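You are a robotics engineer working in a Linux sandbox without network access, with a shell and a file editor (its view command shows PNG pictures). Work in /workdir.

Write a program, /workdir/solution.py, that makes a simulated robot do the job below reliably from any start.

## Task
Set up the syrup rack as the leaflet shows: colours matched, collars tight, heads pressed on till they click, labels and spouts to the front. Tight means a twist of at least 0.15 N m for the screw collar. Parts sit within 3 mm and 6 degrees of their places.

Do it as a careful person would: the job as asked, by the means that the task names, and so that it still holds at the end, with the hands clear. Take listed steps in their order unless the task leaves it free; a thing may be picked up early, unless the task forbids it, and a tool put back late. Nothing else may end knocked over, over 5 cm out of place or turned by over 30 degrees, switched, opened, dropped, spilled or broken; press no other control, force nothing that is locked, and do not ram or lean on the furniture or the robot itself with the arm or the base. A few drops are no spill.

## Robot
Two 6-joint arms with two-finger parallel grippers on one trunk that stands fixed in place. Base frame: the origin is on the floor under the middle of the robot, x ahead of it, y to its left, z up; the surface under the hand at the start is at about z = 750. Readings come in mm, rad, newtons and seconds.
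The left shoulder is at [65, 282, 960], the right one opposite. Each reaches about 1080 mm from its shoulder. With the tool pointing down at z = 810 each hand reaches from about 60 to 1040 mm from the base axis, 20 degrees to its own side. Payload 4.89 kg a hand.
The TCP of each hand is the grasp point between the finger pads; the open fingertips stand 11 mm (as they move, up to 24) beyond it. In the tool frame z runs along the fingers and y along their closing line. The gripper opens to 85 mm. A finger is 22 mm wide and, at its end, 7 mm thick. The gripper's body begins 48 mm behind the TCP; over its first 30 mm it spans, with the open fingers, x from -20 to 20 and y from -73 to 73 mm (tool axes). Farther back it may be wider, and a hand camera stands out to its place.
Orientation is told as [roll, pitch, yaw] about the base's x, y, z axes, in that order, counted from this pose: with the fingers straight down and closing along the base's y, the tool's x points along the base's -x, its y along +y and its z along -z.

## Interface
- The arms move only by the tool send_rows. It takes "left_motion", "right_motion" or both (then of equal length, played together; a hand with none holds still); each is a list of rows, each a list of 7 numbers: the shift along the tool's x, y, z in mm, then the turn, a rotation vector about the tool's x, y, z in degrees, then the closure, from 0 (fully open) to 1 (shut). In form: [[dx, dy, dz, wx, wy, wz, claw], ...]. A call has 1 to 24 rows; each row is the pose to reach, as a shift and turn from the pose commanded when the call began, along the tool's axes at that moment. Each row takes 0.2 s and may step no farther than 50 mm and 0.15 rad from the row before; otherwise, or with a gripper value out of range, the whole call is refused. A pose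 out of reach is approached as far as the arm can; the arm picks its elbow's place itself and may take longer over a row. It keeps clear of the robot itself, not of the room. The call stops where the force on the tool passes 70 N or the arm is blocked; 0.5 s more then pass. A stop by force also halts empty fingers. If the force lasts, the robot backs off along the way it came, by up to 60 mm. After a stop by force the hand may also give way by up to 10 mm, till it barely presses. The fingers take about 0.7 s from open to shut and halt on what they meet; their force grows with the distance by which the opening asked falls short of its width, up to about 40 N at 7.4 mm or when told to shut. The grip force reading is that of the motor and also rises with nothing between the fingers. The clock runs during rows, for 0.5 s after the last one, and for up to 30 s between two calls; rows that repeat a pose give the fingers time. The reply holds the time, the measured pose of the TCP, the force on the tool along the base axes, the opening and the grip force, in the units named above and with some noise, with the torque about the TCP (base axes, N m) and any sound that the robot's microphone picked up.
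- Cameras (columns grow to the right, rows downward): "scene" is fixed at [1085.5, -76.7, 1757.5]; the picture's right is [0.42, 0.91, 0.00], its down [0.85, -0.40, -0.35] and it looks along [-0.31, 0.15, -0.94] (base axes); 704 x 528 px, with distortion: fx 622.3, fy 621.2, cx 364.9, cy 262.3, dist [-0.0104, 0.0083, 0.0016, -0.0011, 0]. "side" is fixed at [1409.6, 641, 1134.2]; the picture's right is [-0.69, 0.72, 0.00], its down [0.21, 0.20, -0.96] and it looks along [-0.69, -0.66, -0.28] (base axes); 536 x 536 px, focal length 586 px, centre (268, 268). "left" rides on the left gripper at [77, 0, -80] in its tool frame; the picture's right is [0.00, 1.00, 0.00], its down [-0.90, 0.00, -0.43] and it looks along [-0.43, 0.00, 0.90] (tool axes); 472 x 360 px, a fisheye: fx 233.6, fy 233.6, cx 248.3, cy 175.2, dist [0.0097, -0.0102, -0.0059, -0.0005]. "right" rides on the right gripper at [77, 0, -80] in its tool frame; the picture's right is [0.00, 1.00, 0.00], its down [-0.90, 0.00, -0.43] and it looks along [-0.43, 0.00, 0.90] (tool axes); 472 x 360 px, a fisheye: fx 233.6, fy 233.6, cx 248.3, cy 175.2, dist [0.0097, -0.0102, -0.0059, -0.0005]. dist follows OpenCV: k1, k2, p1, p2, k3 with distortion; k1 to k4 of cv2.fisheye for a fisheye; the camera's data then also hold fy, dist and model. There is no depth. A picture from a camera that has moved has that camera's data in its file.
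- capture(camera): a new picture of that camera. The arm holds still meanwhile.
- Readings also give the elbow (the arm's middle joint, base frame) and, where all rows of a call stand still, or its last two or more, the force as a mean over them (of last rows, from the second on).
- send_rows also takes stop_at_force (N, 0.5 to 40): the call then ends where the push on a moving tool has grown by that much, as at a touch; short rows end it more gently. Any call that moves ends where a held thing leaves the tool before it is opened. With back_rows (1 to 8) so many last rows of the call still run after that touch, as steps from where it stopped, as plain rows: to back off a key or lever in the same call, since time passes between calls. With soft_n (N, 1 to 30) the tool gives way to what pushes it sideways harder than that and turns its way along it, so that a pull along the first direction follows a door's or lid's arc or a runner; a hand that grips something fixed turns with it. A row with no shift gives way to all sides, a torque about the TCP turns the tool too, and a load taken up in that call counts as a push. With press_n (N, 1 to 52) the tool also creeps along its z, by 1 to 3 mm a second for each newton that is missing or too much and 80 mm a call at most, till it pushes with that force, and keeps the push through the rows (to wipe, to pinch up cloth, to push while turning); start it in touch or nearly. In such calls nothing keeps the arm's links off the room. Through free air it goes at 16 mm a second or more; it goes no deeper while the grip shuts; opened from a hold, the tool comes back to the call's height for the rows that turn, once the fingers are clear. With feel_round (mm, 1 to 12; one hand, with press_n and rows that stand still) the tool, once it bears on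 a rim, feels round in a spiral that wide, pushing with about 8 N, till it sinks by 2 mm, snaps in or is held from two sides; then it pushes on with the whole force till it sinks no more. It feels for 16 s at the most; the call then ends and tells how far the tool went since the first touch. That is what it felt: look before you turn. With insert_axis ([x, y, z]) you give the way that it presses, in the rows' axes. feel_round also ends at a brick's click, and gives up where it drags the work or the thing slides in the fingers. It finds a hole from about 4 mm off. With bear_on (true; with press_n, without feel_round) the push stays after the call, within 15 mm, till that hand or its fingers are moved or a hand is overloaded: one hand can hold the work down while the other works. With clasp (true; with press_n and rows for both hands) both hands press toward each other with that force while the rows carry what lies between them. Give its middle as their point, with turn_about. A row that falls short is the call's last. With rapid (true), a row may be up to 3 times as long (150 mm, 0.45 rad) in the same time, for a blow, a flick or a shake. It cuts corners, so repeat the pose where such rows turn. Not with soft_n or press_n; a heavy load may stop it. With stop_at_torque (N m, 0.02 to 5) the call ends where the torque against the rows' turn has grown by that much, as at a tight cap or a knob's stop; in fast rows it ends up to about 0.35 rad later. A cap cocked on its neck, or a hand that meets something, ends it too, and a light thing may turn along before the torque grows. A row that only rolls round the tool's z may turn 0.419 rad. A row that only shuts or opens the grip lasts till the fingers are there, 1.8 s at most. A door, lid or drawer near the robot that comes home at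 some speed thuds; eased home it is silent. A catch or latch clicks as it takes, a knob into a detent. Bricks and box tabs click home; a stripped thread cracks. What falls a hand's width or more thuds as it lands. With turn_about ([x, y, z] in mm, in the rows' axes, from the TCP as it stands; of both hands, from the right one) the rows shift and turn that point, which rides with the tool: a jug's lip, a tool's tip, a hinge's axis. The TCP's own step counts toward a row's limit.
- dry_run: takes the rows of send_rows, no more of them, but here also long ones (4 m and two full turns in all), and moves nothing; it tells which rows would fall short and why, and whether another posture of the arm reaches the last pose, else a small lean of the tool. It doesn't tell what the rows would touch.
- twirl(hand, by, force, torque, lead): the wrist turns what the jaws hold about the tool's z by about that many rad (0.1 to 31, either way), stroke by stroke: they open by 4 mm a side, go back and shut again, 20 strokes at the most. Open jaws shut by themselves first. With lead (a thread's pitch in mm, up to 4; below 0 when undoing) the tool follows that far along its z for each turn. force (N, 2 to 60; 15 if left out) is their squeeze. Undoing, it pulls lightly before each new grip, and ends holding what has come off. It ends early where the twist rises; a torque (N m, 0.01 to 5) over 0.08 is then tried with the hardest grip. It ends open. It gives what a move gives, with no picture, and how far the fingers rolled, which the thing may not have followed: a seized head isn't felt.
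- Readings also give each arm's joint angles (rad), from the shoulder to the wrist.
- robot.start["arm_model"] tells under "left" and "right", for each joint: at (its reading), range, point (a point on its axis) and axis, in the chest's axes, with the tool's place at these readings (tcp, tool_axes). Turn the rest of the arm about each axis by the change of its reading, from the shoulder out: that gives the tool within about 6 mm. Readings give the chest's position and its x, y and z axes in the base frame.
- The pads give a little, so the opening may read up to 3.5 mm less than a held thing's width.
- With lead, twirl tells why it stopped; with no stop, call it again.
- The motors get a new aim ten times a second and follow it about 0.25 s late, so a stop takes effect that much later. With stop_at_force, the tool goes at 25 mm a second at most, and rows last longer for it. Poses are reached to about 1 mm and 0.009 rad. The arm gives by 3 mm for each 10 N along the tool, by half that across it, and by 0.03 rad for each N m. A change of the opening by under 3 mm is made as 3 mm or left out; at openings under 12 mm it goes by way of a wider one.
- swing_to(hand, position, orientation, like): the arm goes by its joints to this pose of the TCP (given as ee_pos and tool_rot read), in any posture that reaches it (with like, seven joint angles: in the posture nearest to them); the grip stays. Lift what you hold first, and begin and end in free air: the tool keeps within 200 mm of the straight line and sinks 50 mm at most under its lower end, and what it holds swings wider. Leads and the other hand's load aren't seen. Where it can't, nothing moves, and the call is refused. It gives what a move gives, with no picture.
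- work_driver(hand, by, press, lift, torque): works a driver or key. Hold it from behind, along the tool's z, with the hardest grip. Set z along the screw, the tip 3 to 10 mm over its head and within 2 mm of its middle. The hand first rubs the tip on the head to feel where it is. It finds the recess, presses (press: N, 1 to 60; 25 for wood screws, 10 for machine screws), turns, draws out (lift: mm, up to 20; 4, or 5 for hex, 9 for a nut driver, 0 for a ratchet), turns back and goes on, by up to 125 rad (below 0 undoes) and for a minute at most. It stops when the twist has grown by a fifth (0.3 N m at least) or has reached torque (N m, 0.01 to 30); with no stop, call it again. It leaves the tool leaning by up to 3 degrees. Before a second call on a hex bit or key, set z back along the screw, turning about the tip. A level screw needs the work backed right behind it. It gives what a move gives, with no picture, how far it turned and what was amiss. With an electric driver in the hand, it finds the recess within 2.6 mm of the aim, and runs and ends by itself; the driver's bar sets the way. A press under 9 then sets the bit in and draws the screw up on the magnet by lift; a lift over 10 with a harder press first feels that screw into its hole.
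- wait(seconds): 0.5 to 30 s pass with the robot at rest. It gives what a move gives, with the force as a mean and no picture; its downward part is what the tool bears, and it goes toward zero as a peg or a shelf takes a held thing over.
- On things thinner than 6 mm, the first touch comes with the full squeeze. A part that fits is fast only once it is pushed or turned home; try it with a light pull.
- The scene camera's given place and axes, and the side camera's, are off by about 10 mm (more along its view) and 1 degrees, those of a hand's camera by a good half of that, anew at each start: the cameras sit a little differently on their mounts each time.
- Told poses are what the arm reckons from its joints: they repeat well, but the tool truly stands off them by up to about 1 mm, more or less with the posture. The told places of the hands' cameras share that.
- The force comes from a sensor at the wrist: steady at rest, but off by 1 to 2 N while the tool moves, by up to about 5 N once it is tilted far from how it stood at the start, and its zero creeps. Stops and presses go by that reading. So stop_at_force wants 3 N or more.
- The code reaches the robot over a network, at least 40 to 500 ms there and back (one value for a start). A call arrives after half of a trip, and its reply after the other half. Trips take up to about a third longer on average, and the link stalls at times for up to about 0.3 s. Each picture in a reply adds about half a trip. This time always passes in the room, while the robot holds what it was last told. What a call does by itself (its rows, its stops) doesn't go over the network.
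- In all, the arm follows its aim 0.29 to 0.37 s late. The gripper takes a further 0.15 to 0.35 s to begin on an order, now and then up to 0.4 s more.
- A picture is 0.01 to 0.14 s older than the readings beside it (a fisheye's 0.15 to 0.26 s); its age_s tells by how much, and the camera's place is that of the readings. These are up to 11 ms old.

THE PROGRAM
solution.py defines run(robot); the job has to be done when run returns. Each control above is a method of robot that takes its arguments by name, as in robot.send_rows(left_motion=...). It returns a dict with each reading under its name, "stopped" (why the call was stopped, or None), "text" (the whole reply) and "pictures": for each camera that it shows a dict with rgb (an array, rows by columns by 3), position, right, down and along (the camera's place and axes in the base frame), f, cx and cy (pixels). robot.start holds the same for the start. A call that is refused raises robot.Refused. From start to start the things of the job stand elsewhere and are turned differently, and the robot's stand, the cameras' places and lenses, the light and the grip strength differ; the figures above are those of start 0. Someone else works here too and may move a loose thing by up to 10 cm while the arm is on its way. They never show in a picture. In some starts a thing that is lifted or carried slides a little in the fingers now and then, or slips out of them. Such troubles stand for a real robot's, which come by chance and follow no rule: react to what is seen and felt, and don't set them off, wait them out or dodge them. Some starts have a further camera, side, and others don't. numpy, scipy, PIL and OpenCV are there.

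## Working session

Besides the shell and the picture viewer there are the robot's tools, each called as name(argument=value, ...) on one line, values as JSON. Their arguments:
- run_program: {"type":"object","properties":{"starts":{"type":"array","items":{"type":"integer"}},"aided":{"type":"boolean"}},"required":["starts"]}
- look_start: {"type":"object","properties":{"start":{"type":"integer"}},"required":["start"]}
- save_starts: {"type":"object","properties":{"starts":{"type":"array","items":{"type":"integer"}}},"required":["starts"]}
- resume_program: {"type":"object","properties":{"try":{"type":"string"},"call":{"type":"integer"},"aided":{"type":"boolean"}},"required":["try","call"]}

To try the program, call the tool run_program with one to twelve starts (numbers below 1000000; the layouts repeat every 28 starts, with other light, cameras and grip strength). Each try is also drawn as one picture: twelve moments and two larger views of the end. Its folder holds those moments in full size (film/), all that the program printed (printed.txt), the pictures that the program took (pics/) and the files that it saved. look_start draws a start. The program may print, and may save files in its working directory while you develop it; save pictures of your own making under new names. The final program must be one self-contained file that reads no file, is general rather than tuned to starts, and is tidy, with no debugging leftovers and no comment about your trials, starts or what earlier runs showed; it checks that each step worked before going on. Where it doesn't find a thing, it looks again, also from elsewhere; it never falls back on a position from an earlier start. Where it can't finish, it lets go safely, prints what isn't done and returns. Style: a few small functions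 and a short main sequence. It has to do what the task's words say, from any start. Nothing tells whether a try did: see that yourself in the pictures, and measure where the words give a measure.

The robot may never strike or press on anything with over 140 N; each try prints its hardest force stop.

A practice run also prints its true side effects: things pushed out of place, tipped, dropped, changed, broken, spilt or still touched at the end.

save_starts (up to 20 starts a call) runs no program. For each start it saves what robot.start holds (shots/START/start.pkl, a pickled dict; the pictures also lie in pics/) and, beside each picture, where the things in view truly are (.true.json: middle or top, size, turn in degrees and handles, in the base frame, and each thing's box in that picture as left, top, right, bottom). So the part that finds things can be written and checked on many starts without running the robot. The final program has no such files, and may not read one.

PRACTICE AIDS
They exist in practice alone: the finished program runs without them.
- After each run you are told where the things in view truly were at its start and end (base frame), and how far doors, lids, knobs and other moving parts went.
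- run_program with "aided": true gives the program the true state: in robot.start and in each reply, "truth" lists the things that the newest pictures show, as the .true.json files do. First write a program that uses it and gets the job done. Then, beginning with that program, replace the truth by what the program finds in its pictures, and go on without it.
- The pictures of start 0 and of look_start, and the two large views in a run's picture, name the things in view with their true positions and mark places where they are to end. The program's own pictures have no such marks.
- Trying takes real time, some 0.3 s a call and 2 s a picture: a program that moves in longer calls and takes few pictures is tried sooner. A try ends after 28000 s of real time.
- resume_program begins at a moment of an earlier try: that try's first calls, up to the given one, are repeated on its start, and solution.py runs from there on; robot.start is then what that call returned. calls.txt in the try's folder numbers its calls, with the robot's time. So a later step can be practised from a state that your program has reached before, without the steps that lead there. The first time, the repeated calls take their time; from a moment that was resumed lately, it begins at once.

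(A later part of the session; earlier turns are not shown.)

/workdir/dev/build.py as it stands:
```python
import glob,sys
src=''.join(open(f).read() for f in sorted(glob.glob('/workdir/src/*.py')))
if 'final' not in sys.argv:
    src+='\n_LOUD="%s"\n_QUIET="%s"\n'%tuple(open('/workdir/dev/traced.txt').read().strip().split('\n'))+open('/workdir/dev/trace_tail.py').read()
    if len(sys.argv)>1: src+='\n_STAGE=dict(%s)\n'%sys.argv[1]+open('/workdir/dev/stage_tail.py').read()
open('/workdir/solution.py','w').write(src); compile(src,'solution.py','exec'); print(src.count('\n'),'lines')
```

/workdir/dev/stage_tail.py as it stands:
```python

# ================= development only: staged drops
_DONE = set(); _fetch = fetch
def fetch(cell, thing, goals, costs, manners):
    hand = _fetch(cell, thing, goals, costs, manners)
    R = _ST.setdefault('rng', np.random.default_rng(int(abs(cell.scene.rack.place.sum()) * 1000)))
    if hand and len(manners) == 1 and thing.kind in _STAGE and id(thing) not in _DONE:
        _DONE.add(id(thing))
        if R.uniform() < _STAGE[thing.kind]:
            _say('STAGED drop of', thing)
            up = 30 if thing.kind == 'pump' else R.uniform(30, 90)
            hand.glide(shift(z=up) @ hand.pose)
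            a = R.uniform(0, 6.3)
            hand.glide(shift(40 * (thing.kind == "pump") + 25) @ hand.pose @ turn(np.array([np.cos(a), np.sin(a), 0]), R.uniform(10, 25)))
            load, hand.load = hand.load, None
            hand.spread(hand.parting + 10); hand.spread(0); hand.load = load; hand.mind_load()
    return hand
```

run_program(starts=[1049,1052,150,37,67,1027,1003,1023,1036,1057,1016,1032], aided=true)

```text
start 1049: the program ran to its end; ended at 1121 s after 415 calls; force stops 0; side effects: none; picture: runs/026_start1049/film.png
truly, at the start (base frame, mm): syrup rack middle [746.0, 8.0, 768.0], turned 163.0 degrees; vanilla flask middle [854.0, -238.0, 825.0], turned 76.0 degrees; cream pump middle [645.0, 260.0, 840.0], turned 90.0 degrees; caramel flask middle [622.0, -276.0, 825.0], turned -131.0 degrees; orange pump middle [645.0, 332.0, 840.0], turned 90.0 degrees; mint flask middle [741.0, -278.0, 825.0], turned 29.0 degrees; green pump middle [645.0, 188.0, 840.0], turned 90.0 degrees; screw collar middle [815.0, 188.0, 766.0], turned 90.0 degrees; cream pump head middle [744.0, 332.0, 768.0], turned 90.0 degrees; screw collar middle [815.0, 260.0, 766.0], turned 90.0 degrees; orange pump head middle [744.0, 188.0, 768.0], turned 90.0 degrees; screw collar middle [831.0, 342.0, 766.0], turned 133.0 degrees; green pump head middle [751.0, 271.0, 768.0], turned 138.0 degrees; narrow draining board middle [724.0, -229.0, 753.0], turned 90.0 degrees; leaflet middle [462.0, -22.0, 883.0], turned 94.0 degrees; wide draining board middle [730.0, 260.0, 814.0], turned 90.0 degrees
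truly, at the end (base frame, mm): syrup rack middle [730.0, 25.0, 768.0], turned 162.0 degrees; vanilla flask middle [798.0, 2.0, 827.0], turned 163.0 degrees; cream pump middle [798.0, 2.0, 858.0], turned 80.0 degrees; caramel flask middle [729.0, 25.0, 827.0], turned 164.0 degrees; orange pump middle [730.0, 25.0, 858.0], turned -97.0 degrees; mint flask middle [660.0, 48.0, 827.0], turned 162.0 degrees; green pump middle [661.0, 48.0, 858.0], turned -104.0 degrees; screw collar middle [729.0, 25.0, 892.0], turned 60.0 degrees; cream pump head middle [802.0, 15.0, 939.0], turned 162.0 degrees; screw collar middle [798.0, 2.0, 892.0], turned 4.0 degrees; orange pump head middle [734.0, 38.0, 939.0], turned 162.0 degrees; screw collar middle [660.0, 48.0, 892.0], turned 104.0 degrees; green pump head middle [665.0, 61.0, 939.0], turned 163.0 degrees; saucer middle [423.0, 453.0, 761.0], turned -103.0 degrees; wooden tray middle [435.0, -426.0, 757.0], turned 90.0 degrees; coffee cup middle [394.0, 286.0, 784.0], turned -175.0 degrees

start 1052: the program ran to its end; ended at 1125 s after 412 calls; force stops 0; side effects: none; picture: runs/026_start1052/film.png
truly, at the start (base frame, mm): syrup rack middle [734.0, -29.0, 768.0], turned -141.0 degrees; vanilla flask middle [850.0, -297.0, 825.0], turned 103.0 degrees; cream pump middle [645.0, 260.0, 840.0], turned 90.0 degrees; caramel flask middle [611.0, -297.0, 825.0], turned -151.0 degrees; orange pump middle [645.0, 332.0, 840.0], turned 90.0 degrees; mint flask middle [716.0, -264.0, 825.0], turned 115.0 degrees; green pump middle [645.0, 188.0, 840.0], turned 90.0 degrees; screw collar middle [815.0, 188.0, 766.0], turned 90.0 degrees; cream pump head middle [724.0, 339.0, 768.0], turned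 46.0 degrees; screw collar middle [815.0, 260.0, 766.0], turned 90.0 degrees; orange pump head middle [744.0, 188.0, 768.0], turned 90.0 degrees; screw collar middle [805.0, 344.0, 766.0], turned 10.0 degrees; green pump head middle [744.0, 260.0, 768.0], turned 90.0 degrees; leaflet middle [454.0, -29.0, 883.0], turned 91.0 degrees; coffee cup middle [416.0, 290.0, 784.0], turned -180.0 degrees; saucer middle [466.0, 474.0, 761.0], turned -102.0 degrees
truly, at the end (base frame, mm): syrup rack middle [734.0, -29.0, 768.0], turned -141.0 degrees; vanilla flask middle [790.0, 15.0, 827.0], turned -140.0 degrees; cream pump middle [790.0, 16.0, 858.0], turned 19.0 degrees; caramel flask middle [734.0, -29.0, 827.0], turned -141.0 degrees; orange pump middle [734.0, -29.0, 858.0], turned 10.0 degrees; mint flask middle [677.0, -74.0, 827.0], turned -140.0 degrees; green pump middle [678.0, -75.0, 858.0], turned -55.0 degrees; screw collar middle [677.0, -74.0, 892.0], turned 115.0 degrees; cream pump head middle [781.0, 27.0, 939.0], turned -143.0 degrees; screw collar middle [790.0, 15.0, 892.0], turned 128.0 degrees; orange pump head middle [725.0, -18.0, 939.0], turned -143.0 degrees; screw collar middle [734.0, -29.0, 892.0], turned 36.0 degrees; green pump head middle [669.0, -64.0, 939.0], turned -142.0 degrees; saucer middle [466.0, 474.0, 761.0], turned -102.0 degrees; wooden tray middle [380.0, -422.0, 757.0], turned 94.0 degrees; coffee cup middle [416.0, 290.0, 784.0], turned -180.0 degrees
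125 Setback: the orange pump is not where it was.
157 Setback: the green pump is not where it was.

start 150: the program ran to its end; ended at 1264 s after 473 calls; force stops 0; side effects: none; picture: runs/026_start150/film.png
truly, at the start (base frame, mm): syrup rack middle [850.0, 93.0, 768.0], turned 37.0 degrees; vanilla flask middle [923.0, -77.0, 823.0], turned 141.0 degrees; cream pump middle [745.0, 360.0, 840.0], turned 90.0 degrees; caramel flask middle [959.0, -187.0, 825.0], turned -99.0 degrees; orange pump middle [745.0, 432.0, 840.0], turned 90.0 degrees; mint flask middle [827.0, -287.0, 775.0], turned -177.0 degrees; green pump middle [745.0, 288.0, 840.0], turned 90.0 degrees; screw collar middle [915.0, 288.0, 766.0], turned 90.0 degrees; cream pump head middle [844.0, 432.0, 768.0], turned 90.0 degrees; screw collar middle [915.0, 360.0, 766.0], turned 90.0 degrees; orange pump head middle [844.0, 288.0, 768.0], turned 90.0 degrees; screw collar middle [915.0, 432.0, 766.0], turned 90.0 degrees; green pump head middle [836.0, 354.0, 768.0], turned -22.0 degrees; coffee cup middle [518.0, 380.0, 784.0], turned -179.0 degrees; wooden tray middle [521.0, -309.0, 757.0], turned 93.0 degrees; leaflet middle [571.0, 99.0, 883.0], turned 88.0 degrees
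truly, at the end (base frame, mm): syrup rack middle [737.0, 60.0, 768.0], turned 91.0 degrees; vanilla flask middle [739.0, -12.0, 827.0], turned 93.0 degrees; cream pump middle [739.0, -12.0, 858.0], turned 174.0 degrees; caramel flask middle [738.0, 59.0, 827.0], turned 92.0 degrees; orange pump middle [737.0, 59.0, 858.0], turned -169.0 degrees; mint flask middle [736.0, 132.0, 827.0], turned 91.0 degrees; green pump middle [736.0, 132.0, 858.0], turned 179.0 degrees; screw collar middle [736.0, 132.0, 892.0], turned -17.0 degrees; cream pump head middle [753.0, -13.0, 939.0], turned 89.0 degrees; screw collar middle [738.0, 59.0, 892.0], turned -24.0 degrees; orange pump head middle [751.0, 59.0, 939.0], turned 88.0 degrees; screw collar middle [739.0, -12.0, 892.0], turned -7.0 degrees; green pump head middle [750.0, 133.0, 939.0], turned 91.0 degrees; saucer middle [521.0, 566.0, 761.0], turned -62.0 degrees; coffee cup middle [518.0, 380.0, 784.0], turned -179.0 degrees; cloth napkin middle [385.0, 429.0, 752.0], its own corners [[336.0, 490.0, 751.0], [330.0, 476.0, 753.0], [335.0, 478.0, 753.0], [336.0, 483.0, 755.0]], 28% lying open
153 Setback: the rack is not where it was.
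334 Setback: the fingers did not get the collar.

start 37: the program ran to its end; ended at 1143 s after 434 calls; force stops 0; side effects: none; picture: runs/026_start37/film.png
truly, at the start (base frame, mm): syrup rack middle [699.0, 42.0, 768.0], turned -115.0 degrees; vanilla flask middle [779.0, -213.0, 825.0], turned 56.0 degrees; cream pump middle [645.0, 310.0, 840.0], turned 90.0 degrees; caramel flask middle [633.0, -239.0, 825.0], turned 65.0 degrees; orange pump middle [645.0, 382.0, 840.0], turned 90.0 degrees; mint flask middle [720.0, -133.0, 825.0], turned -157.0 degrees; green pump middle [645.0, 238.0, 840.0], turned 90.0 degrees; screw collar middle [824.0, 252.0, 766.0], turned -18.0 degrees; cream pump head middle [744.0, 382.0, 768.0], turned 90.0 degrees; screw collar middle [815.0, 310.0, 766.0], turned 90.0 degrees; orange pump head middle [744.0, 238.0, 768.0], turned 90.0 degrees; screw collar middle [815.0, 382.0, 766.0], turned 90.0 degrees; green pump head middle [744.0, 310.0, 768.0], turned 90.0 degrees; narrow draining board middle [711.0, -183.0, 753.0], turned 99.0 degrees; coffee cup middle [413.0, 334.0, 784.0], turned -175.0 degrees; leaflet middle [440.0, 50.0, 883.0], turned 90.0 degrees
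truly, at the end (base frame, mm): syrup rack middle [699.0, 42.0, 768.0], turned -115.0 degrees; vanilla flask middle [730.0, 108.0, 827.0], turned -113.0 degrees; cream pump middle [730.0, 108.0, 858.0], turned 16.0 degrees; caramel flask middle [699.0, 42.0, 827.0], turned -113.0 degrees; orange pump middle [700.0, 42.0, 858.0], turned 20.0 degrees; mint flask middle [669.0, -23.0, 827.0], turned -114.0 degrees; green pump middle [669.0, -22.0, 858.0], turned -34.0 degrees; screw collar middle [669.0, -23.0, 892.0], turned 20.0 degrees; cream pump head middle [717.0, 114.0, 939.0], turned -115.0 degrees; screw collar middle [730.0, 108.0, 892.0], turned 147.0 degrees; orange pump head middle [688.0, 48.0, 939.0], turned -115.0 degrees; screw collar middle [699.0, 42.0, 892.0], turned 132.0 degrees; green pump head middle [657.0, -17.0, 939.0], turned -115.0 degrees; saucer middle [406.0, 512.0, 761.0], turned -81.0 degrees; coffee cup middle [413.0, 334.0, 784.0], turned -175.0 degrees; wooden tray middle [402.0, -332.0, 757.0], turned 89.0 degrees
128 Setback: the green pump is not where it was.
237 Setback: the fingers did not get the collar.

start 67: the program ran to its end; ended at 1307 s after 455 calls; force stops 0; side effects: none; picture: runs/026_start67/film.png
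truly, at the start (base frame, mm): syrup rack middle [728.0, -5.0, 768.0], turned 88.0 degrees; vanilla flask middle [814.0, -247.0, 825.0], turned 93.0 degrees; cream pump middle [645.0, 260.0, 840.0], turned 90.0 degrees; caramel flask middle [736.0, -318.0, 824.0], turned 125.0 degrees; orange pump middle [645.0, 332.0, 840.0], turned 90.0 degrees; mint flask middle [651.0, -116.0, 775.0], turned -152.0 degrees; green pump middle [645.0, 188.0, 840.0], turned 90.0 degrees; screw collar middle [815.0, 188.0, 766.0], turned 90.0 degrees; cream pump head middle [732.0, 331.0, 768.0], turned 128.0 degrees; screw collar middle [815.0, 260.0, 766.0], turned 90.0 degrees; orange pump head middle [744.0, 188.0, 768.0], turned 90.0 degrees; screw collar middle [815.0, 332.0, 766.0], turned 90.0 degrees; green pump head middle [744.0, 260.0, 768.0], turned 90.0 degrees; leaflet middle [453.0, -15.0, 883.0], turned 89.0 degrees; coffee cup middle [426.0, 283.0, 784.0], turned 179.0 degrees; narrow draining board middle [724.0, -251.0, 753.0], turned 93.0 degrees
truly, at the end (base frame, mm): syrup rack middle [728.0, -5.0, 768.0], turned 88.0 degrees; vanilla flask middle [725.0, -77.0, 827.0], turned 89.0 degrees; cream pump middle [725.0, -77.0, 858.0], turned -146.0 degrees; caramel flask middle [729.0, -5.0, 827.0], turned 88.0 degrees; orange pump middle [729.0, -6.0, 858.0], turned -170.0 degrees; mint flask middle [732.0, 67.0, 827.0], turned 88.0 degrees; green pump middle [731.0, 67.0, 858.0], turned -171.0 degrees; screw collar middle [732.0, 67.0, 892.0], turned -15.0 degrees; cream pump head middle [739.0, -78.0, 939.0], turned 87.0 degrees; screw collar middle [725.0, -77.0, 892.0], turned -16.0 degrees; orange pump head middle [743.0, -7.0, 939.0], turned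 86.0 degrees; screw collar middle [729.0, -5.0, 892.0], turned -10.0 degrees; green pump head middle [745.0, 66.0, 939.0], turned 86.0 degrees; saucer middle [462.0, 462.0, 761.0], turned -69.0 degrees; wooden tray middle [404.0, -405.0, 757.0], turned 94.0 degrees; coffee cup middle [426.0, 283.0, 784.0], turned 179.0 degrees
347 Setback: the cream head has to be taken anew.

start 1027: the program ran to its end; ended at 987 s after 348 calls; force stops 0; side effects: none; picture: runs/026_start1027/film.png
truly, at the start (base frame, mm): syrup rack middle [721.0, -2.0, 768.0], turned -47.0 degrees; vanilla flask middle [808.0, -230.0, 825.0], turned 87.0 degrees; cream pump middle [645.0, 260.0, 840.0], turned 90.0 degrees; caramel flask middle [665.0, -304.0, 825.0], turned 48.0 degrees; orange pump middle [645.0, 332.0, 840.0], turned 90.0 degrees; mint flask middle [788.0, -156.0, 785.0], turned 128.0 degrees; green pump middle [645.0, 188.0, 840.0], turned 90.0 degrees; screw collar middle [815.0, 188.0, 766.0], turned 90.0 degrees; cream pump head middle [744.0, 332.0, 768.0], turned 90.0 degrees; screw collar middle [815.0, 260.0, 766.0], turned 90.0 degrees; orange pump head middle [744.0, 188.0, 768.0], turned 90.0 degrees; screw collar middle [815.0, 332.0, 766.0], turned 90.0 degrees; green pump head middle [744.0, 260.0, 768.0], turned 90.0 degrees; leaflet middle [447.0, -19.0, 883.0], turned 89.0 degrees; coffee cup middle [452.0, 283.0, 784.0], turned -176.0 degrees; narrow draining board middle [713.0, -261.0, 753.0], turned 86.0 degrees
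truly, at the end (base frame, mm): syrup rack middle [721.0, -2.0, 768.0], turned -47.0 degrees; vanilla flask middle [672.0, 52.0, 827.0], turned -46.0 degrees; cream pump middle [673.0, 51.0, 858.0], turned 51.0 degrees; caramel flask middle [721.0, -2.0, 827.0], turned -46.0 degrees; orange pump middle [721.0, -2.0, 858.0], turned 43.0 degrees; mint flask middle [769.0, -55.0, 827.0], turned -46.0 degrees; green pump middle [770.0, -55.0, 858.0], turned 57.0 degrees; screw collar middle [769.0, -55.0, 892.0], turned -164.0 degrees; cream pump head middle [663.0, 42.0, 939.0], turned -46.0 degrees; screw collar middle [672.0, 52.0, 892.0], turned -161.0 degrees; orange pump head middle [710.0, -11.0, 939.0], turned -49.0 degrees; screw collar middle [721.0, -2.0, 892.0], turned -151.0 degrees; green pump head middle [759.0, -64.0, 939.0], turned -48.0 degrees; saucer middle [421.0, 460.0, 761.0], turned -101.0 degrees; wooden tray middle [381.0, -410.0, 757.0], turned 88.0 degrees; coffee cup middle [452.0, 283.0, 784.0], turned -176.0 degrees

start 1003: the program ran to its end; ended at 1225 s after 419 calls; force stops 0; side effects: none; picture: runs/026_start1003/film.png
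truly, at the start (base frame, mm): syrup rack middle [785.0, -12.0, 768.0], turned -161.0 degrees; vanilla flask middle [959.0, -439.0, 775.0], turned -84.0 degrees; cream pump middle [745.0, 210.0, 840.0], turned 90.0 degrees; caramel flask middle [729.0, -143.0, 787.0], turned 104.0 degrees; orange pump middle [745.0, 282.0, 840.0], turned 90.0 degrees; mint flask middle [879.0, -341.0, 825.0], turned -165.0 degrees; green pump middle [745.0, 138.0, 840.0], turned 90.0 degrees; screw collar middle [915.0, 138.0, 766.0], turned 90.0 degrees; cream pump head middle [844.0, 282.0, 768.0], turned 90.0 degrees; screw collar middle [915.0, 210.0, 766.0], turned 90.0 degrees; orange pump head middle [844.0, 138.0, 768.0], turned 90.0 degrees; screw collar middle [915.0, 282.0, 766.0], turned 90.0 degrees; green pump head middle [844.0, 210.0, 768.0], turned 90.0 degrees; leaflet middle [540.0, -50.0, 883.0], turned 90.0 degrees; coffee cup middle [506.0, 240.0, 784.0], turned -180.0 degrees; saucer middle [530.0, 423.0, 761.0], turned -83.0 degrees
truly, at the end (base frame, mm): syrup rack middle [761.0, -25.0, 768.0], turned -137.0 degrees; vanilla flask middle [814.0, 25.0, 827.0], turned -137.0 degrees; cream pump middle [814.0, 25.0, 858.0], turned -53.0 degrees; caramel flask middle [761.0, -25.0, 827.0], turned -136.0 degrees; orange pump middle [761.0, -25.0, 858.0], turned 22.0 degrees; mint flask middle [709.0, -75.0, 827.0], turned -136.0 degrees; green pump middle [709.0, -75.0, 858.0], turned -55.0 degrees; screw collar middle [709.0, -75.0, 892.0], turned 120.0 degrees; cream pump head middle [805.0, 35.0, 939.0], turned -137.0 degrees; screw collar middle [761.0, -25.0, 892.0], turned 124.0 degrees; orange pump head middle [752.0, -15.0, 939.0], turned -137.0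 degrees; screw collar middle [814.0, 25.0, 892.0], turned 113.0 degrees; green pump head middle [699.0, -65.0, 939.0], turned -136.0 degrees; wooden tray middle [528.0, -475.0, 757.0], turned 89.0 degrees; saucer middle [530.0, 423.0, 761.0], turned -83.0 degrees; cloth napkin middle [385.0, 279.0, 752.0], its own corners [[336.0, 340.0, 751.0], [330.0, 326.0, 753.0], [335.0, 328.0, 753.0], [336.0, 333.0, 755.0]], 28% lying open

start 1023: the program ran to its end; ended at 1175 s after 447 calls; force stops 0; side effects: none; picture: runs/026_start1023/film.png
truly, at the start (base frame, mm): syrup rack middle [700.0, -23.0, 768.0], turned -7.0 degrees; vanilla flask middle [688.0, -104.0, 797.0], turned -97.0 degrees; cream pump middle [645.0, 260.0, 840.0], turned 90.0 degrees; caramel flask middle [623.0, -274.0, 825.0], turned 69.0 degrees; orange pump middle [645.0, 332.0, 840.0], turned 90.0 degrees; mint flask middle [718.0, -273.0, 825.0], turned -156.0 degrees; green pump middle [645.0, 188.0, 840.0], turned 90.0 degrees; screw collar middle [815.0, 188.0, 766.0], turned 90.0 degrees; cream pump head middle [744.0, 332.0, 768.0], turned 90.0 degrees; screw collar middle [815.0, 260.0, 766.0], turned 90.0 degrees; orange pump head middle [744.0, 188.0, 768.0], turned 90.0 degrees; screw collar middle [815.0, 332.0, 766.0], turned 90.0 degrees; green pump head middle [744.0, 260.0, 768.0], turned 90.0 degrees; coffee cup middle [419.0, 292.0, 784.0], turned 177.0 degrees; wide draining board middle [730.0, 260.0, 814.0], turned 90.0 degrees; leaflet middle [440.0, 0.0, 883.0], turned 90.0 degrees
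truly, at the end (base frame, mm): syrup rack middle [700.0, -23.0, 768.0], turned -7.0 degrees; vanilla flask middle [629.0, -15.0, 827.0], turned -7.0 degrees; cream pump middle [629.0, -15.0, 858.0], turned 89.0 degrees; caramel flask middle [700.0, -23.0, 827.0], turned -5.0 degrees; orange pump middle [700.0, -23.0, 858.0], turned 77.0 degrees; mint flask middle [772.0, -33.0, 827.0], turned -6.0 degrees; green pump middle [772.0, -33.0, 858.0], turned 76.0 degrees; screw collar middle [700.0, -23.0, 892.0], turned -109.0 degrees; cream pump head middle [628.0, -28.0, 939.0], turned -7.0 degrees; screw collar middle [629.0, -15.0, 892.0], turned -112.0 degrees; orange pump head middle [699.0, -36.0, 939.0], turned -6.0 degrees; screw collar middle [772.0, -33.0, 892.0], turned -112.0 degrees; green pump head middle [771.0, -47.0, 939.0], turned -7.0 degrees; saucer middle [425.0, 459.0, 761.0], turned -76.0 degrees; wooden tray middle [418.0, -409.0, 757.0], turned 83.0 degrees; coffee cup middle [419.0, 292.0, 784.0], turned 177.0 degrees
344 Setback: the orange head slipped out of the fingers.
375 Setback: the orange head has to be taken anew.

start 1036: the program ran to its end; ended at 1217 s after 429 calls; force stops 0; side effects: none; picture: runs/026_start1036/film.png
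truly, at the start (base frame, mm): syrup rack middle [838.0, -17.0, 768.0], turned 161.0 degrees; vanilla flask middle [895.0, -273.0, 825.0], turned 0.0 degrees; cream pump middle [745.0, 260.0, 840.0], turned 90.0 degrees; caramel flask middle [638.0, -237.0, 817.0], turned 85.0 degrees; orange pump middle [745.0, 332.0, 840.0], turned 90.0 degrees; mint flask middle [809.0, -236.0, 825.0], turned 16.0 degrees; green pump middle [745.0, 188.0, 840.0], turned 90.0 degrees; screw collar middle [915.0, 188.0, 766.0], turned 90.0 degrees; cream pump head middle [844.0, 332.0, 768.0], turned 90.0 degrees; screw collar middle [915.0, 260.0, 766.0], turned 90.0 degrees; orange pump head middle [844.0, 188.0, 768.0], turned 90.0 degrees; screw collar middle [915.0, 332.0, 766.0], turned 90.0 degrees; green pump head middle [844.0, 260.0, 768.0], turned 90.0 degrees; coffee cup middle [520.0, 289.0, 784.0], turned 178.0 degrees; cloth napkin middle [385.0, 329.0, 752.0], its own corners [[336.0, 390.0, 751.0], [330.0, 376.0, 753.0], [335.0, 378.0, 753.0], [336.0, 383.0, 755.0]], 28% lying open; saucer middle [564.0, 453.0, 761.0], turned -79.0 degrees
truly, at the end (base frame, mm): syrup rack middle [765.0, -24.0, 768.0], turned -126.0 degrees; vanilla flask middle [809.0, 34.0, 827.0], turned -126.0 degrees; cream pump middle [808.0, 34.0, 858.0], turned -31.0 degrees; caramel flask middle [765.0, -24.0, 827.0], turned -125.0 degrees; orange pump middle [765.0, -24.0, 858.0], turned 13.0 degrees; mint flask middle [723.0, -82.0, 827.0], turned -125.0 degrees; green pump middle [723.0, -82.0, 858.0], turned -20.0 degrees; screw collar middle [723.0, -82.0, 892.0], turned 142.0 degrees; cream pump head middle [797.0, 42.0, 939.0], turned -127.0 degrees; screw collar middle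 [765.0, -24.0, 892.0], turned 146.0 degrees; orange pump head middle [754.0, -16.0, 939.0], turned -127.0 degrees; screw collar middle [809.0, 34.0, 892.0], turned 134.0 degrees; green pump head middle [712.0, -74.0, 939.0], turned -126.0 degrees; saucer middle [564.0, 453.0, 761.0], turned -79.0 degrees; wooden tray middle [518.0, -391.0, 757.0], turned 91.0 degrees; cloth napkin middle [385.0, 329.0, 752.0], its own corners [[336.0, 390.0, 751.0], [330.0, 376.0, 753.0], [335.0, 378.0, 753.0], [336.0, 383.0, 755.0]], 28% lying open

start 1057: the program ran to its end; ended at 1168 s after 421 calls; force stops 0; side effects: none; picture: runs/026_start1057/film.png
truly, at the start (base frame, mm): syrup rack middle [727.0, -102.0, 768.0], turned 73.0 degrees; vanilla flask middle [899.0, -345.0, 825.0], turned -172.0 degrees; cream pump middle [695.0, 160.0, 840.0], turned 90.0 degrees; caramel flask middle [718.0, -310.0, 825.0], turned 132.0 degrees; orange pump middle [695.0, 232.0, 840.0], turned 90.0 degrees; mint flask middle [801.0, -478.0, 775.0], turned -5.0 degrees; green pump middle [695.0, 88.0, 840.0], turned 90.0 degrees; screw collar middle [865.0, 88.0, 766.0], turned 90.0 degrees; cream pump head middle [804.0, 217.0, 768.0], turned 36.0 degrees; screw collar middle [865.0, 160.0, 766.0], turned 90.0 degrees; orange pump head middle [794.0, 88.0, 768.0], turned 90.0 degrees; screw collar middle [865.0, 232.0, 766.0], turned 90.0 degrees; green pump head middle [794.0, 160.0, 768.0], turned 90.0 degrees; leaflet middle [515.0, -119.0, 883.0], turned 89.0 degrees; coffee cup middle [452.0, 192.0, 784.0], turned -177.0 degrees; narrow draining board middle [782.0, -332.0, 753.0], turned 93.0 degrees
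truly, at the end (base frame, mm): syrup rack middle [719.0, -94.0, 768.0], turned 61.0 degrees; vanilla flask middle [683.0, -158.0, 827.0], turned 62.0 degrees; cream pump middle [684.0, -158.0, 858.0], turned -83.0 degrees; caramel flask middle [719.0, -94.0, 827.0], turned 61.0 degrees; orange pump middle [719.0, -94.0, 858.0], turned 143.0 degrees; mint flask middle [754.0, -31.0, 827.0], turned 61.0 degrees; green pump middle [753.0, -31.0, 858.0], turned 150.0 degrees; screw collar middle [754.0, -31.0, 892.0], turned -41.0 degrees; cream pump head middle [696.0, -165.0, 939.0], turned 59.0 degrees; screw collar middle [719.0, -94.0, 892.0], turned -61.0 degrees; orange pump head middle [731.0, -100.0, 939.0], turned 60.0 degrees; screw collar middle [683.0, -158.0, 892.0], turned -60.0 degrees; green pump head middle [765.0, -37.0, 939.0], turned 61.0 degrees; wooden tray middle [476.0, -525.0, 757.0], turned 93.0 degrees; saucer middle [554.0, 370.0, 761.0], turned -93.0 degrees
250 Setback: the collar slipped out of the fingers.

start 1016: the program ran to its end; ended at 1135 s after 444 calls; force stops 0; side effects: none; picture: runs/026_start1016/film.png
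truly, at the start (base frame, mm): syrup rack middle [713.0, 135.0, 768.0], turned -171.0 degrees; vanilla flask middle [782.0, -199.0, 825.0], turned -51.0 degrees; cream pump middle [645.0, 360.0, 840.0], turned 90.0 degrees; caramel flask middle [771.0, -106.0, 825.0], turned -105.0 degrees; orange pump middle [645.0, 432.0, 840.0], turned 90.0 degrees; mint flask middle [586.0, -182.0, 825.0], turned -89.0 degrees; green pump middle [645.0, 288.0, 840.0], turned 90.0 degrees; screw collar middle [815.0, 288.0, 766.0], turned 90.0 degrees; cream pump head middle [744.0, 454.0, 768.0], turned -107.0 degrees; screw collar middle [815.0, 360.0, 766.0], turned 90.0 degrees; orange pump head middle [744.0, 288.0, 768.0], turned 90.0 degrees; screw collar middle [815.0, 432.0, 766.0], turned 90.0 degrees; green pump head middle [744.0, 360.0, 768.0], turned 90.0 degrees; leaflet middle [440.0, 100.0, 883.0], turned 90.0 degrees; coffee cup middle [389.0, 382.0, 784.0], turned 179.0 degrees; narrow draining board middle [705.0, -157.0, 753.0], turned 92.0 degrees
truly, at the end (base frame, mm): syrup rack middle [680.0, 104.0, 768.0], turned -171.0 degrees; vanilla flask middle [752.0, 115.0, 827.0], turned -171.0 degrees; cream pump middle [752.0, 115.0, 858.0], turned -81.0 degrees; caramel flask middle [680.0, 103.0, 827.0], turned -171.0 degrees; orange pump middle [680.0, 103.0, 858.0], turned -115.0 degrees; mint flask middle [609.0, 92.0, 827.0], turned -171.0 degrees; green pump middle [609.0, 92.0, 858.0], turned -101.0 degrees; screw collar middle [752.0, 115.0, 892.0], turned 80.0 degrees; cream pump head middle [751.0, 129.0, 939.0], turned -172.0 degrees; screw collar middle [680.0, 103.0, 892.0], turned 80.0 degrees; orange pump head middle [678.0, 117.0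, 939.0], turned -170.0 degrees; screw collar middle [609.0, 92.0, 892.0], turned 82.0 degrees; green pump head middle [607.0, 105.0, 939.0], turned -171.0 degrees; coffee cup middle [389.0, 382.0, 784.0], turned 179.0 degrees; saucer middle [499.0, 549.0, 761.0], turned -92.0 degrees; cloth napkin middle [285.0, 429.0, 752.0], its own corners [[236.0, 490.0, 751.0], [230.0, 476.0, 753.0], [235.0, 478.0, 753.0], [236.0, 483.0, 755.0]], 28% lying open

start 1032: the program ran to its end; ended at 1182 s after 409 calls; force stops 0; side effects: none; picture: runs/026_start1032/film.png
truly, at the start (base frame, mm): syrup rack middle [731.0, -18.0, 768.0], turned -166.0 degrees; vanilla flask middle [662.0, -333.0, 825.0], turned 73.0 degrees; cream pump middle [695.0, 210.0, 840.0], turned 90.0 degrees; caramel flask middle [678.0, -228.0, 825.0], turned -143.0 degrees; orange pump middle [695.0, 282.0, 840.0], turned 90.0 degrees; mint flask middle [746.0, -311.0, 825.0], turned 76.0 degrees; green pump middle [695.0, 138.0, 840.0], turned 90.0 degrees; screw collar middle [865.0, 138.0, 766.0], turned 90.0 degrees; cream pump head middle [794.0, 282.0, 768.0], turned 90.0 degrees; screw collar middle [862.0, 195.0, 766.0], turned 171.0 degrees; orange pump head middle [805.0, 140.0, 768.0], turned 111.0 degrees; screw collar middle [865.0, 282.0, 766.0], turned 90.0 degrees; green pump head middle [794.0, 213.0, 768.0], turned -101.0 degrees; coffee cup middle [489.0, 236.0, 784.0], turned -176.0 degrees; leaflet middle [490.0, -50.0, 883.0], turned 90.0 degrees; saucer middle [463.0, 421.0, 761.0], turned -74.0 degrees
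truly, at the end (base frame, mm): syrup rack middle [731.0, -18.0, 768.0], turned -166.0 degrees; vanilla flask middle [802.0, -1.0, 827.0], turned -165.0 degrees; cream pump middle [801.0, -1.0, 858.0], turned 104.0 degrees; caramel flask middle [732.0, -19.0, 827.0], turned -165.0 degrees; orange pump middle [732.0, -19.0, 858.0], turned -84.0 degrees; mint flask middle [663.0, -36.0, 827.0], turned -166.0 degrees; green pump middle [662.0, -36.0, 858.0], turned -76.0 degrees; screw collar middle [663.0, -36.0, 892.0], turned 115.0 degrees; cream pump head middle [798.0, 12.0, 939.0], turned -166.0 degrees; screw collar middle [732.0, -19.0, 892.0], turned -154.0 degrees; orange pump head middle [729.0, -5.0, 939.0], turned -166.0 degrees; screw collar middle [802.0, -1.0, 892.0], turned 116.0 degrees; green pump head middle [659.0, -23.0, 939.0], turned -167.0 degrees; wooden tray middle [465.0, -449.0, 757.0], turned 101.0 degrees; saucer middle [463.0, 421.0, 761.0], turned -74.0 degrees
```

```bash
cd /workdir && python3 dev/build.py final && wc -l solution.py && python3 -m pyflakes solution.py 2>/dev/null; sed -n 1,260p solution.py
```

```text
1677 lines
1677 solution.py
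"""Sets up the syrup rack in the leaflet's order: rack, flasks, pumps, collars, heads.

The hand cameras are calibrated on the grain of the table, and each thing is found by fitting its outline to their
pictures. A thing is looked at again just before it is gripped and after it is let go, and is set in its place by
touch. A step that goes wrong raises Trouble and is begun anew from what is then seen.
"""
import itertools

import cv2
import numpy as np
from scipy.spatial.distance import cdist
from scipy.spatial.transform import Rotation

# ---------------------------------------------------------------- poses (4 x 4, mm)

X, Y, Z = np.eye(3)
inv = np.linalg.inv


def shift(x=0.0, y=0.0, z=0.0):
    pose = np.eye(4)
    pose[:3, 3] = x, y, z
    return pose


def turn(axis, degrees):
    return nudge(np.r_[0, 0, 0, np.radians(degrees) * axis])


def nudge(six):
    """The pose made of a shift and a rotation vector."""
    pose = shift(*six[:3])
    pose[:3, :3] = cv2.Rodrigues(np.array(six[3:], float))[0]
    return pose


def six_of(pose):
    return np.r_[pose[:3, 3], Rotation.from_matrix(pose[:3, :3]).as_rotvec()]


def apply(pose, points):
    return points @ np.swapaxes(pose[..., :3, :3], -1, -2) + pose[..., None, :3, 3]


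def length(vectors):
    return np.linalg.norm(vectors, axis=-1)


def unit(vectors):
    return vectors / np.maximum(length(vectors), 1e-9)[..., None]


def dot(a, b):
    return (a * b).sum(-1)


def tilt_of(pose):
    return np.degrees(np.arccos(np.clip(pose[2, 2], -1, 1)))


def heading_of(pose):
    return np.degrees(np.arctan2(pose[1, 0], pose[0, 0]))


def grid(*axes):
    return np.stack(np.meshgrid(*axes, indexing="ij"), -1).reshape(-1, len(axes)).astype(float)


def circle(step):
    return range(0, 360, step)


DOWN = turn(Y, 180)
TABLE = 750.0

# ---------------------------------------------------------------- pictures

# Ranges of log red/green, log green/blue and log brightness, each less that of the table's wood in the shade.
# A second range is the same colour in direct sunlight, or where it mirrors the sky.
TINTS = {
    "wood": [((-0.08, 0.10), (-0.12, 0.2), (-0.8, 1.2))],
    "cream": [((-0.19, 0.0), (-0.43, -0.25), (-0.25, 2)), ((-0.1, 0.01), (-0.3, -0.13), (0.25, 2))],
    "orange": [((0.16, 0.5), (-0.02, 0.6), (-1.0, 1.2)), ((0.15, 0.22), (-0.25, 0.0), (-1.0, 1.2))],
    "green": [((-1.3, -0.38), (-0.45, 0.05), (-1.0, 1.2))],
    "dark": [((-0.34, -0.04), (-0.72, -0.33), (-4, -0.4)), ((-0.17, 0.02), (-0.48, -0.22), (-4, 0.35))],
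    "pale": [((-0.3, 0.0), (-0.64, -0.3), (-0.25, 2))],
}


class View:
    """One picture of a hand's fisheye camera; the balls are the robot, which hides a part of it."""

    def __init__(self, picture, balls, error):
        self.rgb = np.ascontiguousarray(picture["rgb"])
        self.told = shift(*picture["position"])
        self.told[:3, :3] = np.array([picture["right"], picture["down"], picture["along"]]).T
        self.focal = np.array([picture["f"], picture.get("fy", picture["f"])])
        self.middle = np.array([picture["cx"], picture["cy"]])
        self.bend = np.float32([*picture["dist"][3::-1], 1])
        self.correct(error)
        self.open = self.open_part(*balls)
        self.smooth = cv2.GaussianBlur(self.rgb.astype(np.float32), (0, 0), 0.7)
        self.burnt = np.clip((self.smooth.min(-1) - 225) / 20, 0, 1)
        red, green, blue = np.moveaxis(np.log(self.smooth + 6), -1, 0)
        hues = np.stack([red - green, green - blue, green], -1)
        self.hues, self.tints = hues - self.wood_hue(hues), {}

    def correct(self, error):
        self.pose = self.told @ nudge(error)
        self.eye = self.pose[:3, 3]

    def project(self, points):
        x, y, z = np.moveaxis(((points - self.eye) @ self.pose[:3, :3]).astype(np.float32), -1, 0)
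        off = np.maximum(np.hypot(x, y), 1e-6)
        angle = np.minimum(np.arctan2(off, z), 1.4)
        gain = angle * np.polyval(self.bend, angle * angle) / off
        return np.stack([x * gain, y * gain], -1) * self.focal + self.middle

    def sample(self, image, pixels):
        flat = np.asarray(pixels, np.float32).reshape(-1, 2)
        padded = np.pad(flat, ((0, 512 - len(flat) % 512), (0, 0))).reshape(-1, 512, 2)
        values = cv2.remap(image, padded, None, cv2.INTER_LINEAR, borderMode=cv2.BORDER_REPLICATE)
        return values.reshape(-1, *image.shape[2:])[:len(flat)].reshape(*pixels.shape[:-1], *image.shape[2:])

    def open_part(self, middles, radii):
        rows, columns = self.rgb.shape[:2]
        mask = np.zeros((rows, columns), np.uint8)
        cv2.circle(mask, self.middle.astype(int), int(self.focal[0]), 1, -1)
        ranges = length(middles - self.eye)
        for pixel, radius, away in zip(self.project(middles), radii, ranges):
            if away > 1.5 * radius and np.abs(pixel).max() < 2000:
                cv2.circle(mask, pixel.astype(int), int(3 + 1.1 * self.focal[0] * np.arcsin(radius / away)), 0, -1)
        return cv2.rectangle(mask, (0, 0), (columns - 1, rows - 1), 0, 6)

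    def shows(self, pixels):
        return self.sample(self.open, pixels) > 0

    def pixel_size(self, points):
        return length(points - self.eye) / self.focal[0]

    def wood_hue(self, hues):
        """The colour of the table's wood in the shade, which is the yardstick for all others."""
        pixels = self.project(grid(np.arange(450, 950, 6), np.arange(-600, 600, 6), [TABLE]))
        found = self.sample(hues, pixels[self.shows(pixels)])
        found = found[(np.abs(found[:, 0] - 0.06) < 0.13) & (np.abs(found[:, 1] - 0.44) < 0.16) & (found[:, 2] > 3.6)]
        if len(found) < 30:
            return np.float32([0.06, 0.4, 4.8])
        return np.median(found[found[:, 2] < np.percentile(found[:, 2], 15) + 0.35], 0)

    def tint(self, name):
        """For each pixel, from 0 to 1, how well it goes with that colour."""
        if name not in self.tints:
            low, high = np.moveaxis(np.float32(TINTS[name]), -1, 0)[:, :, None, None]
            beyond = np.maximum(np.maximum(low - self.hues, self.hues - high), 0) / np.float32([0.05, 0.05, 0.2])
            self.tints[name] = np.exp(-dot(beyond, beyond).min(0) / 2)
        return self.tints[name]

    def change(self, these, those, faint=False):
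        """The squared difference of colours in just visible steps; a faint thing has to be brighter or yellower."""
        change = (self.sample(self.hues, these) - self.sample(self.hues, those)) / np.float32([0.04, 0.05, 0.05])
        whole, of_hue = dot(change, change), dot(change[..., :2], change[..., :2])
        shadow = faint & (change[..., 2] < 0) & (change[..., 1] < 1.5)
        return np.where(shadow, 0.02 * whole + 0.1 * of_hue, whole)

# ---------------------------------------------------------------- the things and their shapes

COLOURS = ("cream", "orange", "green")
POCKETS = dict(zip(COLOURS, (-72.0, 0.0, 72.0)))
IN_POCKET = 59  # the height of a flask's middle over that of the rack
SEATS = {"pump": 79, "collar": 65, "head": 112}  # and of the other parts over that of the flask


class Part:
    """A prism with rounded corners (a cylinder by default); without height it is a mark on a face."""

    def __init__(self, width, depth, low, high, radius=None, at=np.eye(4), pale=False):
        self.half = np.array([width, depth, high - low]) / 2
        self.radius = width / 2 if radius is None else radius
        self.at, self.pale, self.solid = at @ shift(z=(low + high) / 2), pale, high > low

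    def outline(self, step):
        """Corners of the polygon that stands for the cross-section."""
        angles = np.radians(grid(np.arange(4) * 90, np.linspace(0, 90, 7 if self.radius > 6 else 3)))
        quarter, angle = angles[:, 0] + np.pi / 4, angles.sum(1)
        corners = (np.sign(np.c_[np.cos(quarter), np.sin(quarter)]) * (self.half[:2] - self.radius)
                   + self.radius * np.c_[np.cos(angle), np.sin(angle)])
        return np.concatenate([np.linspace(a, b, int(np.ceil(length(b - a) / step - 1e-6)), endpoint=False)
                               for a, b in zip(corners, np.roll(corners, -1, 0))])

    def edges(self, step):
        """Short pieces of edge: rows of middle, run and the normals of the two faces that meet there."""
        corners = np.pad(self.outline(step), ((0, 0), (0, 1)))
        runs = np.roll(corners, -1, 0) - corners
        sides, ups, top = unit(np.cross(runs, Z)), np.tile(Z, (len(runs), 1)), self.half[2]
        pieces = [(corners + runs / 2 + top * Z, runs, sides, ups)]
        if self.solid:
            count = int(np.ceil(2 * top / step))
            pieces.append((corners + runs / 2 - top * Z, runs, sides, -ups))
            pieces += [(corners + top * ((2 * k + 1) / count - 1) * Z, ups * 2 * top / count, sides, np.roll(sides, 1, 0))
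                       for k in range(count)]
        rows = np.concatenate([np.stack(piece, 1) for piece in pieces])
        rows = rows[dot(rows[:, 2], rows[:, 3]) < 0.9999] @ self.at[:3, :3].T
        rows[:, 0] += self.at[:3, 3]
        return rows

    def balls(self):
        """Balls (x, y, z, radius) that roughly fill the part."""
        radius = max(self.half.min(), 4)
        spans = np.maximum(self.half - radius, 0)
        middles = grid(*[np.linspace(-span, span, 1 + int(np.ceil(span / radius))) for span in spans])
        return np.c_[apply(self.at, middles), np.full(len(middles), radius)]

    def gap(self, points):
        """Signed distance from points in the part's own frame."""
        over = np.abs(points) - self.half
        flat = over[..., :2] + self.radius
        side = length(np.maximum(flat, 0)) + np.minimum(flat.max(-1), 0) - self.radius
        return np.hypot(np.maximum(side, 0), np.maximum(over[..., 2], 0)) + np.minimum(np.maximum(side, over[..., 2]), 0)


class Shape:
    """Parts, with heights on the axis at which the thing shows its colour, and a radius (mm) that lies outside it there."""

    def __init__(self, step, cores, girth, *parts):
        self.cores, self.girth = np.outer(cores, Z), girth
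        self.solids = [part for part in parts if part.solid]
        edges = [part.edges(step) for part in parts]
        self.edges = np.concatenate(edges)
        counts = [len(rows) for rows in edges]
        self.marks = np.repeat([not part.solid for part in parts], counts)
        self.pale = np.repeat([part.pale for part in parts], counts)
        self.size = length(self.edges[:, 0]).max()
        self.balls = np.concatenate([part.balls() for part in self.solids])

    def outline(self, poses, eye, every=1):
        """The pieces of edge that the eye has in outline: which pose, which piece, place, outward way, length."""
        middles, _, sides, ups = np.moveaxis(self.edges, 1, 0)
        eyes = ((eye - poses[:, :3, 3])[:, None] @ poses[:, :3, :3])[:, 0]
        first, second = eyes @ sides.T - dot(middles, sides), eyes @ ups.T - dot(middles, ups)
        shown = np.where(self.marks, second > 0.35 * length(eyes)[:, None], first * second < 0)
        which, piece = (indices[::every] for indices in np.nonzero(shown))
        across = np.cross(self.edges[piece, 1], unit(eyes[which] - middles[piece]))
        outward = unit(across) * np.sign(dot(across, np.where(self.marks[:, None], -sides, sides + ups)[piece]))[:, None]
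        turned = np.stack([middles[piece], outward], 1) @ np.swapaxes(poses[which, :3, :3], 1, 2)
        return which, piece, turned[:, 0] + poses[which, :3, 3], turned[:, 1], length(across)


SHAPES = {
    "rack": Shape(12, [10], 70, Part(229, 85, -17.5, 18, 5),
                  *[Part(52.5, 52.5, 18, 18, 1, shift(x)) for x in POCKETS.values()]),
    "flask": Shape(9, [-42, 42], 42, Part(49.5, 49.5, -68.7, 41.5, 6), Part(25.5, 25.5, 41.5, 69), Part(18.3, 18.3, 69, 69)),
    "pump": Shape(5, [0], 16, Part(7, 7, 9.5, 32), Part(15.5, 15.5, -8, 9.5), Part(26, 26, -10, -8, pale=True),
                  Part(15.5, 15.5, -49, -10, pale=True), Part(5, 5, -128, -49, pale=True)),
    "collar": Shape(5, [0], 25, Part(34.3, 34.3, -10, 9.5), Part(16.4, 16.4, 9.5, 9.5)),
    "head": Shape(4, [7], 18, Part(24.5, 24.5, 4, 12), Part(18, 18, -12.5, 4), Part(6.5, 29, 6, 12, 1, shift(y=-25)),
                  Part(7, 7, 12.5, 12.5, at=DOWN)),
    "board": Shape(16, [0], 170, Part(250, 230, -6, 0, 12), Part(41, 210, 119, 122, 3, shift(-85)),
                   *[Part(30, 5, 0, 119, 1, shift(-85, y)) for y in (-101, 101)]),
    "leaflet": Shape(30, [0], 260, Part(300, 420, -3, 0, 1, turn(Y, 60))),
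}
```

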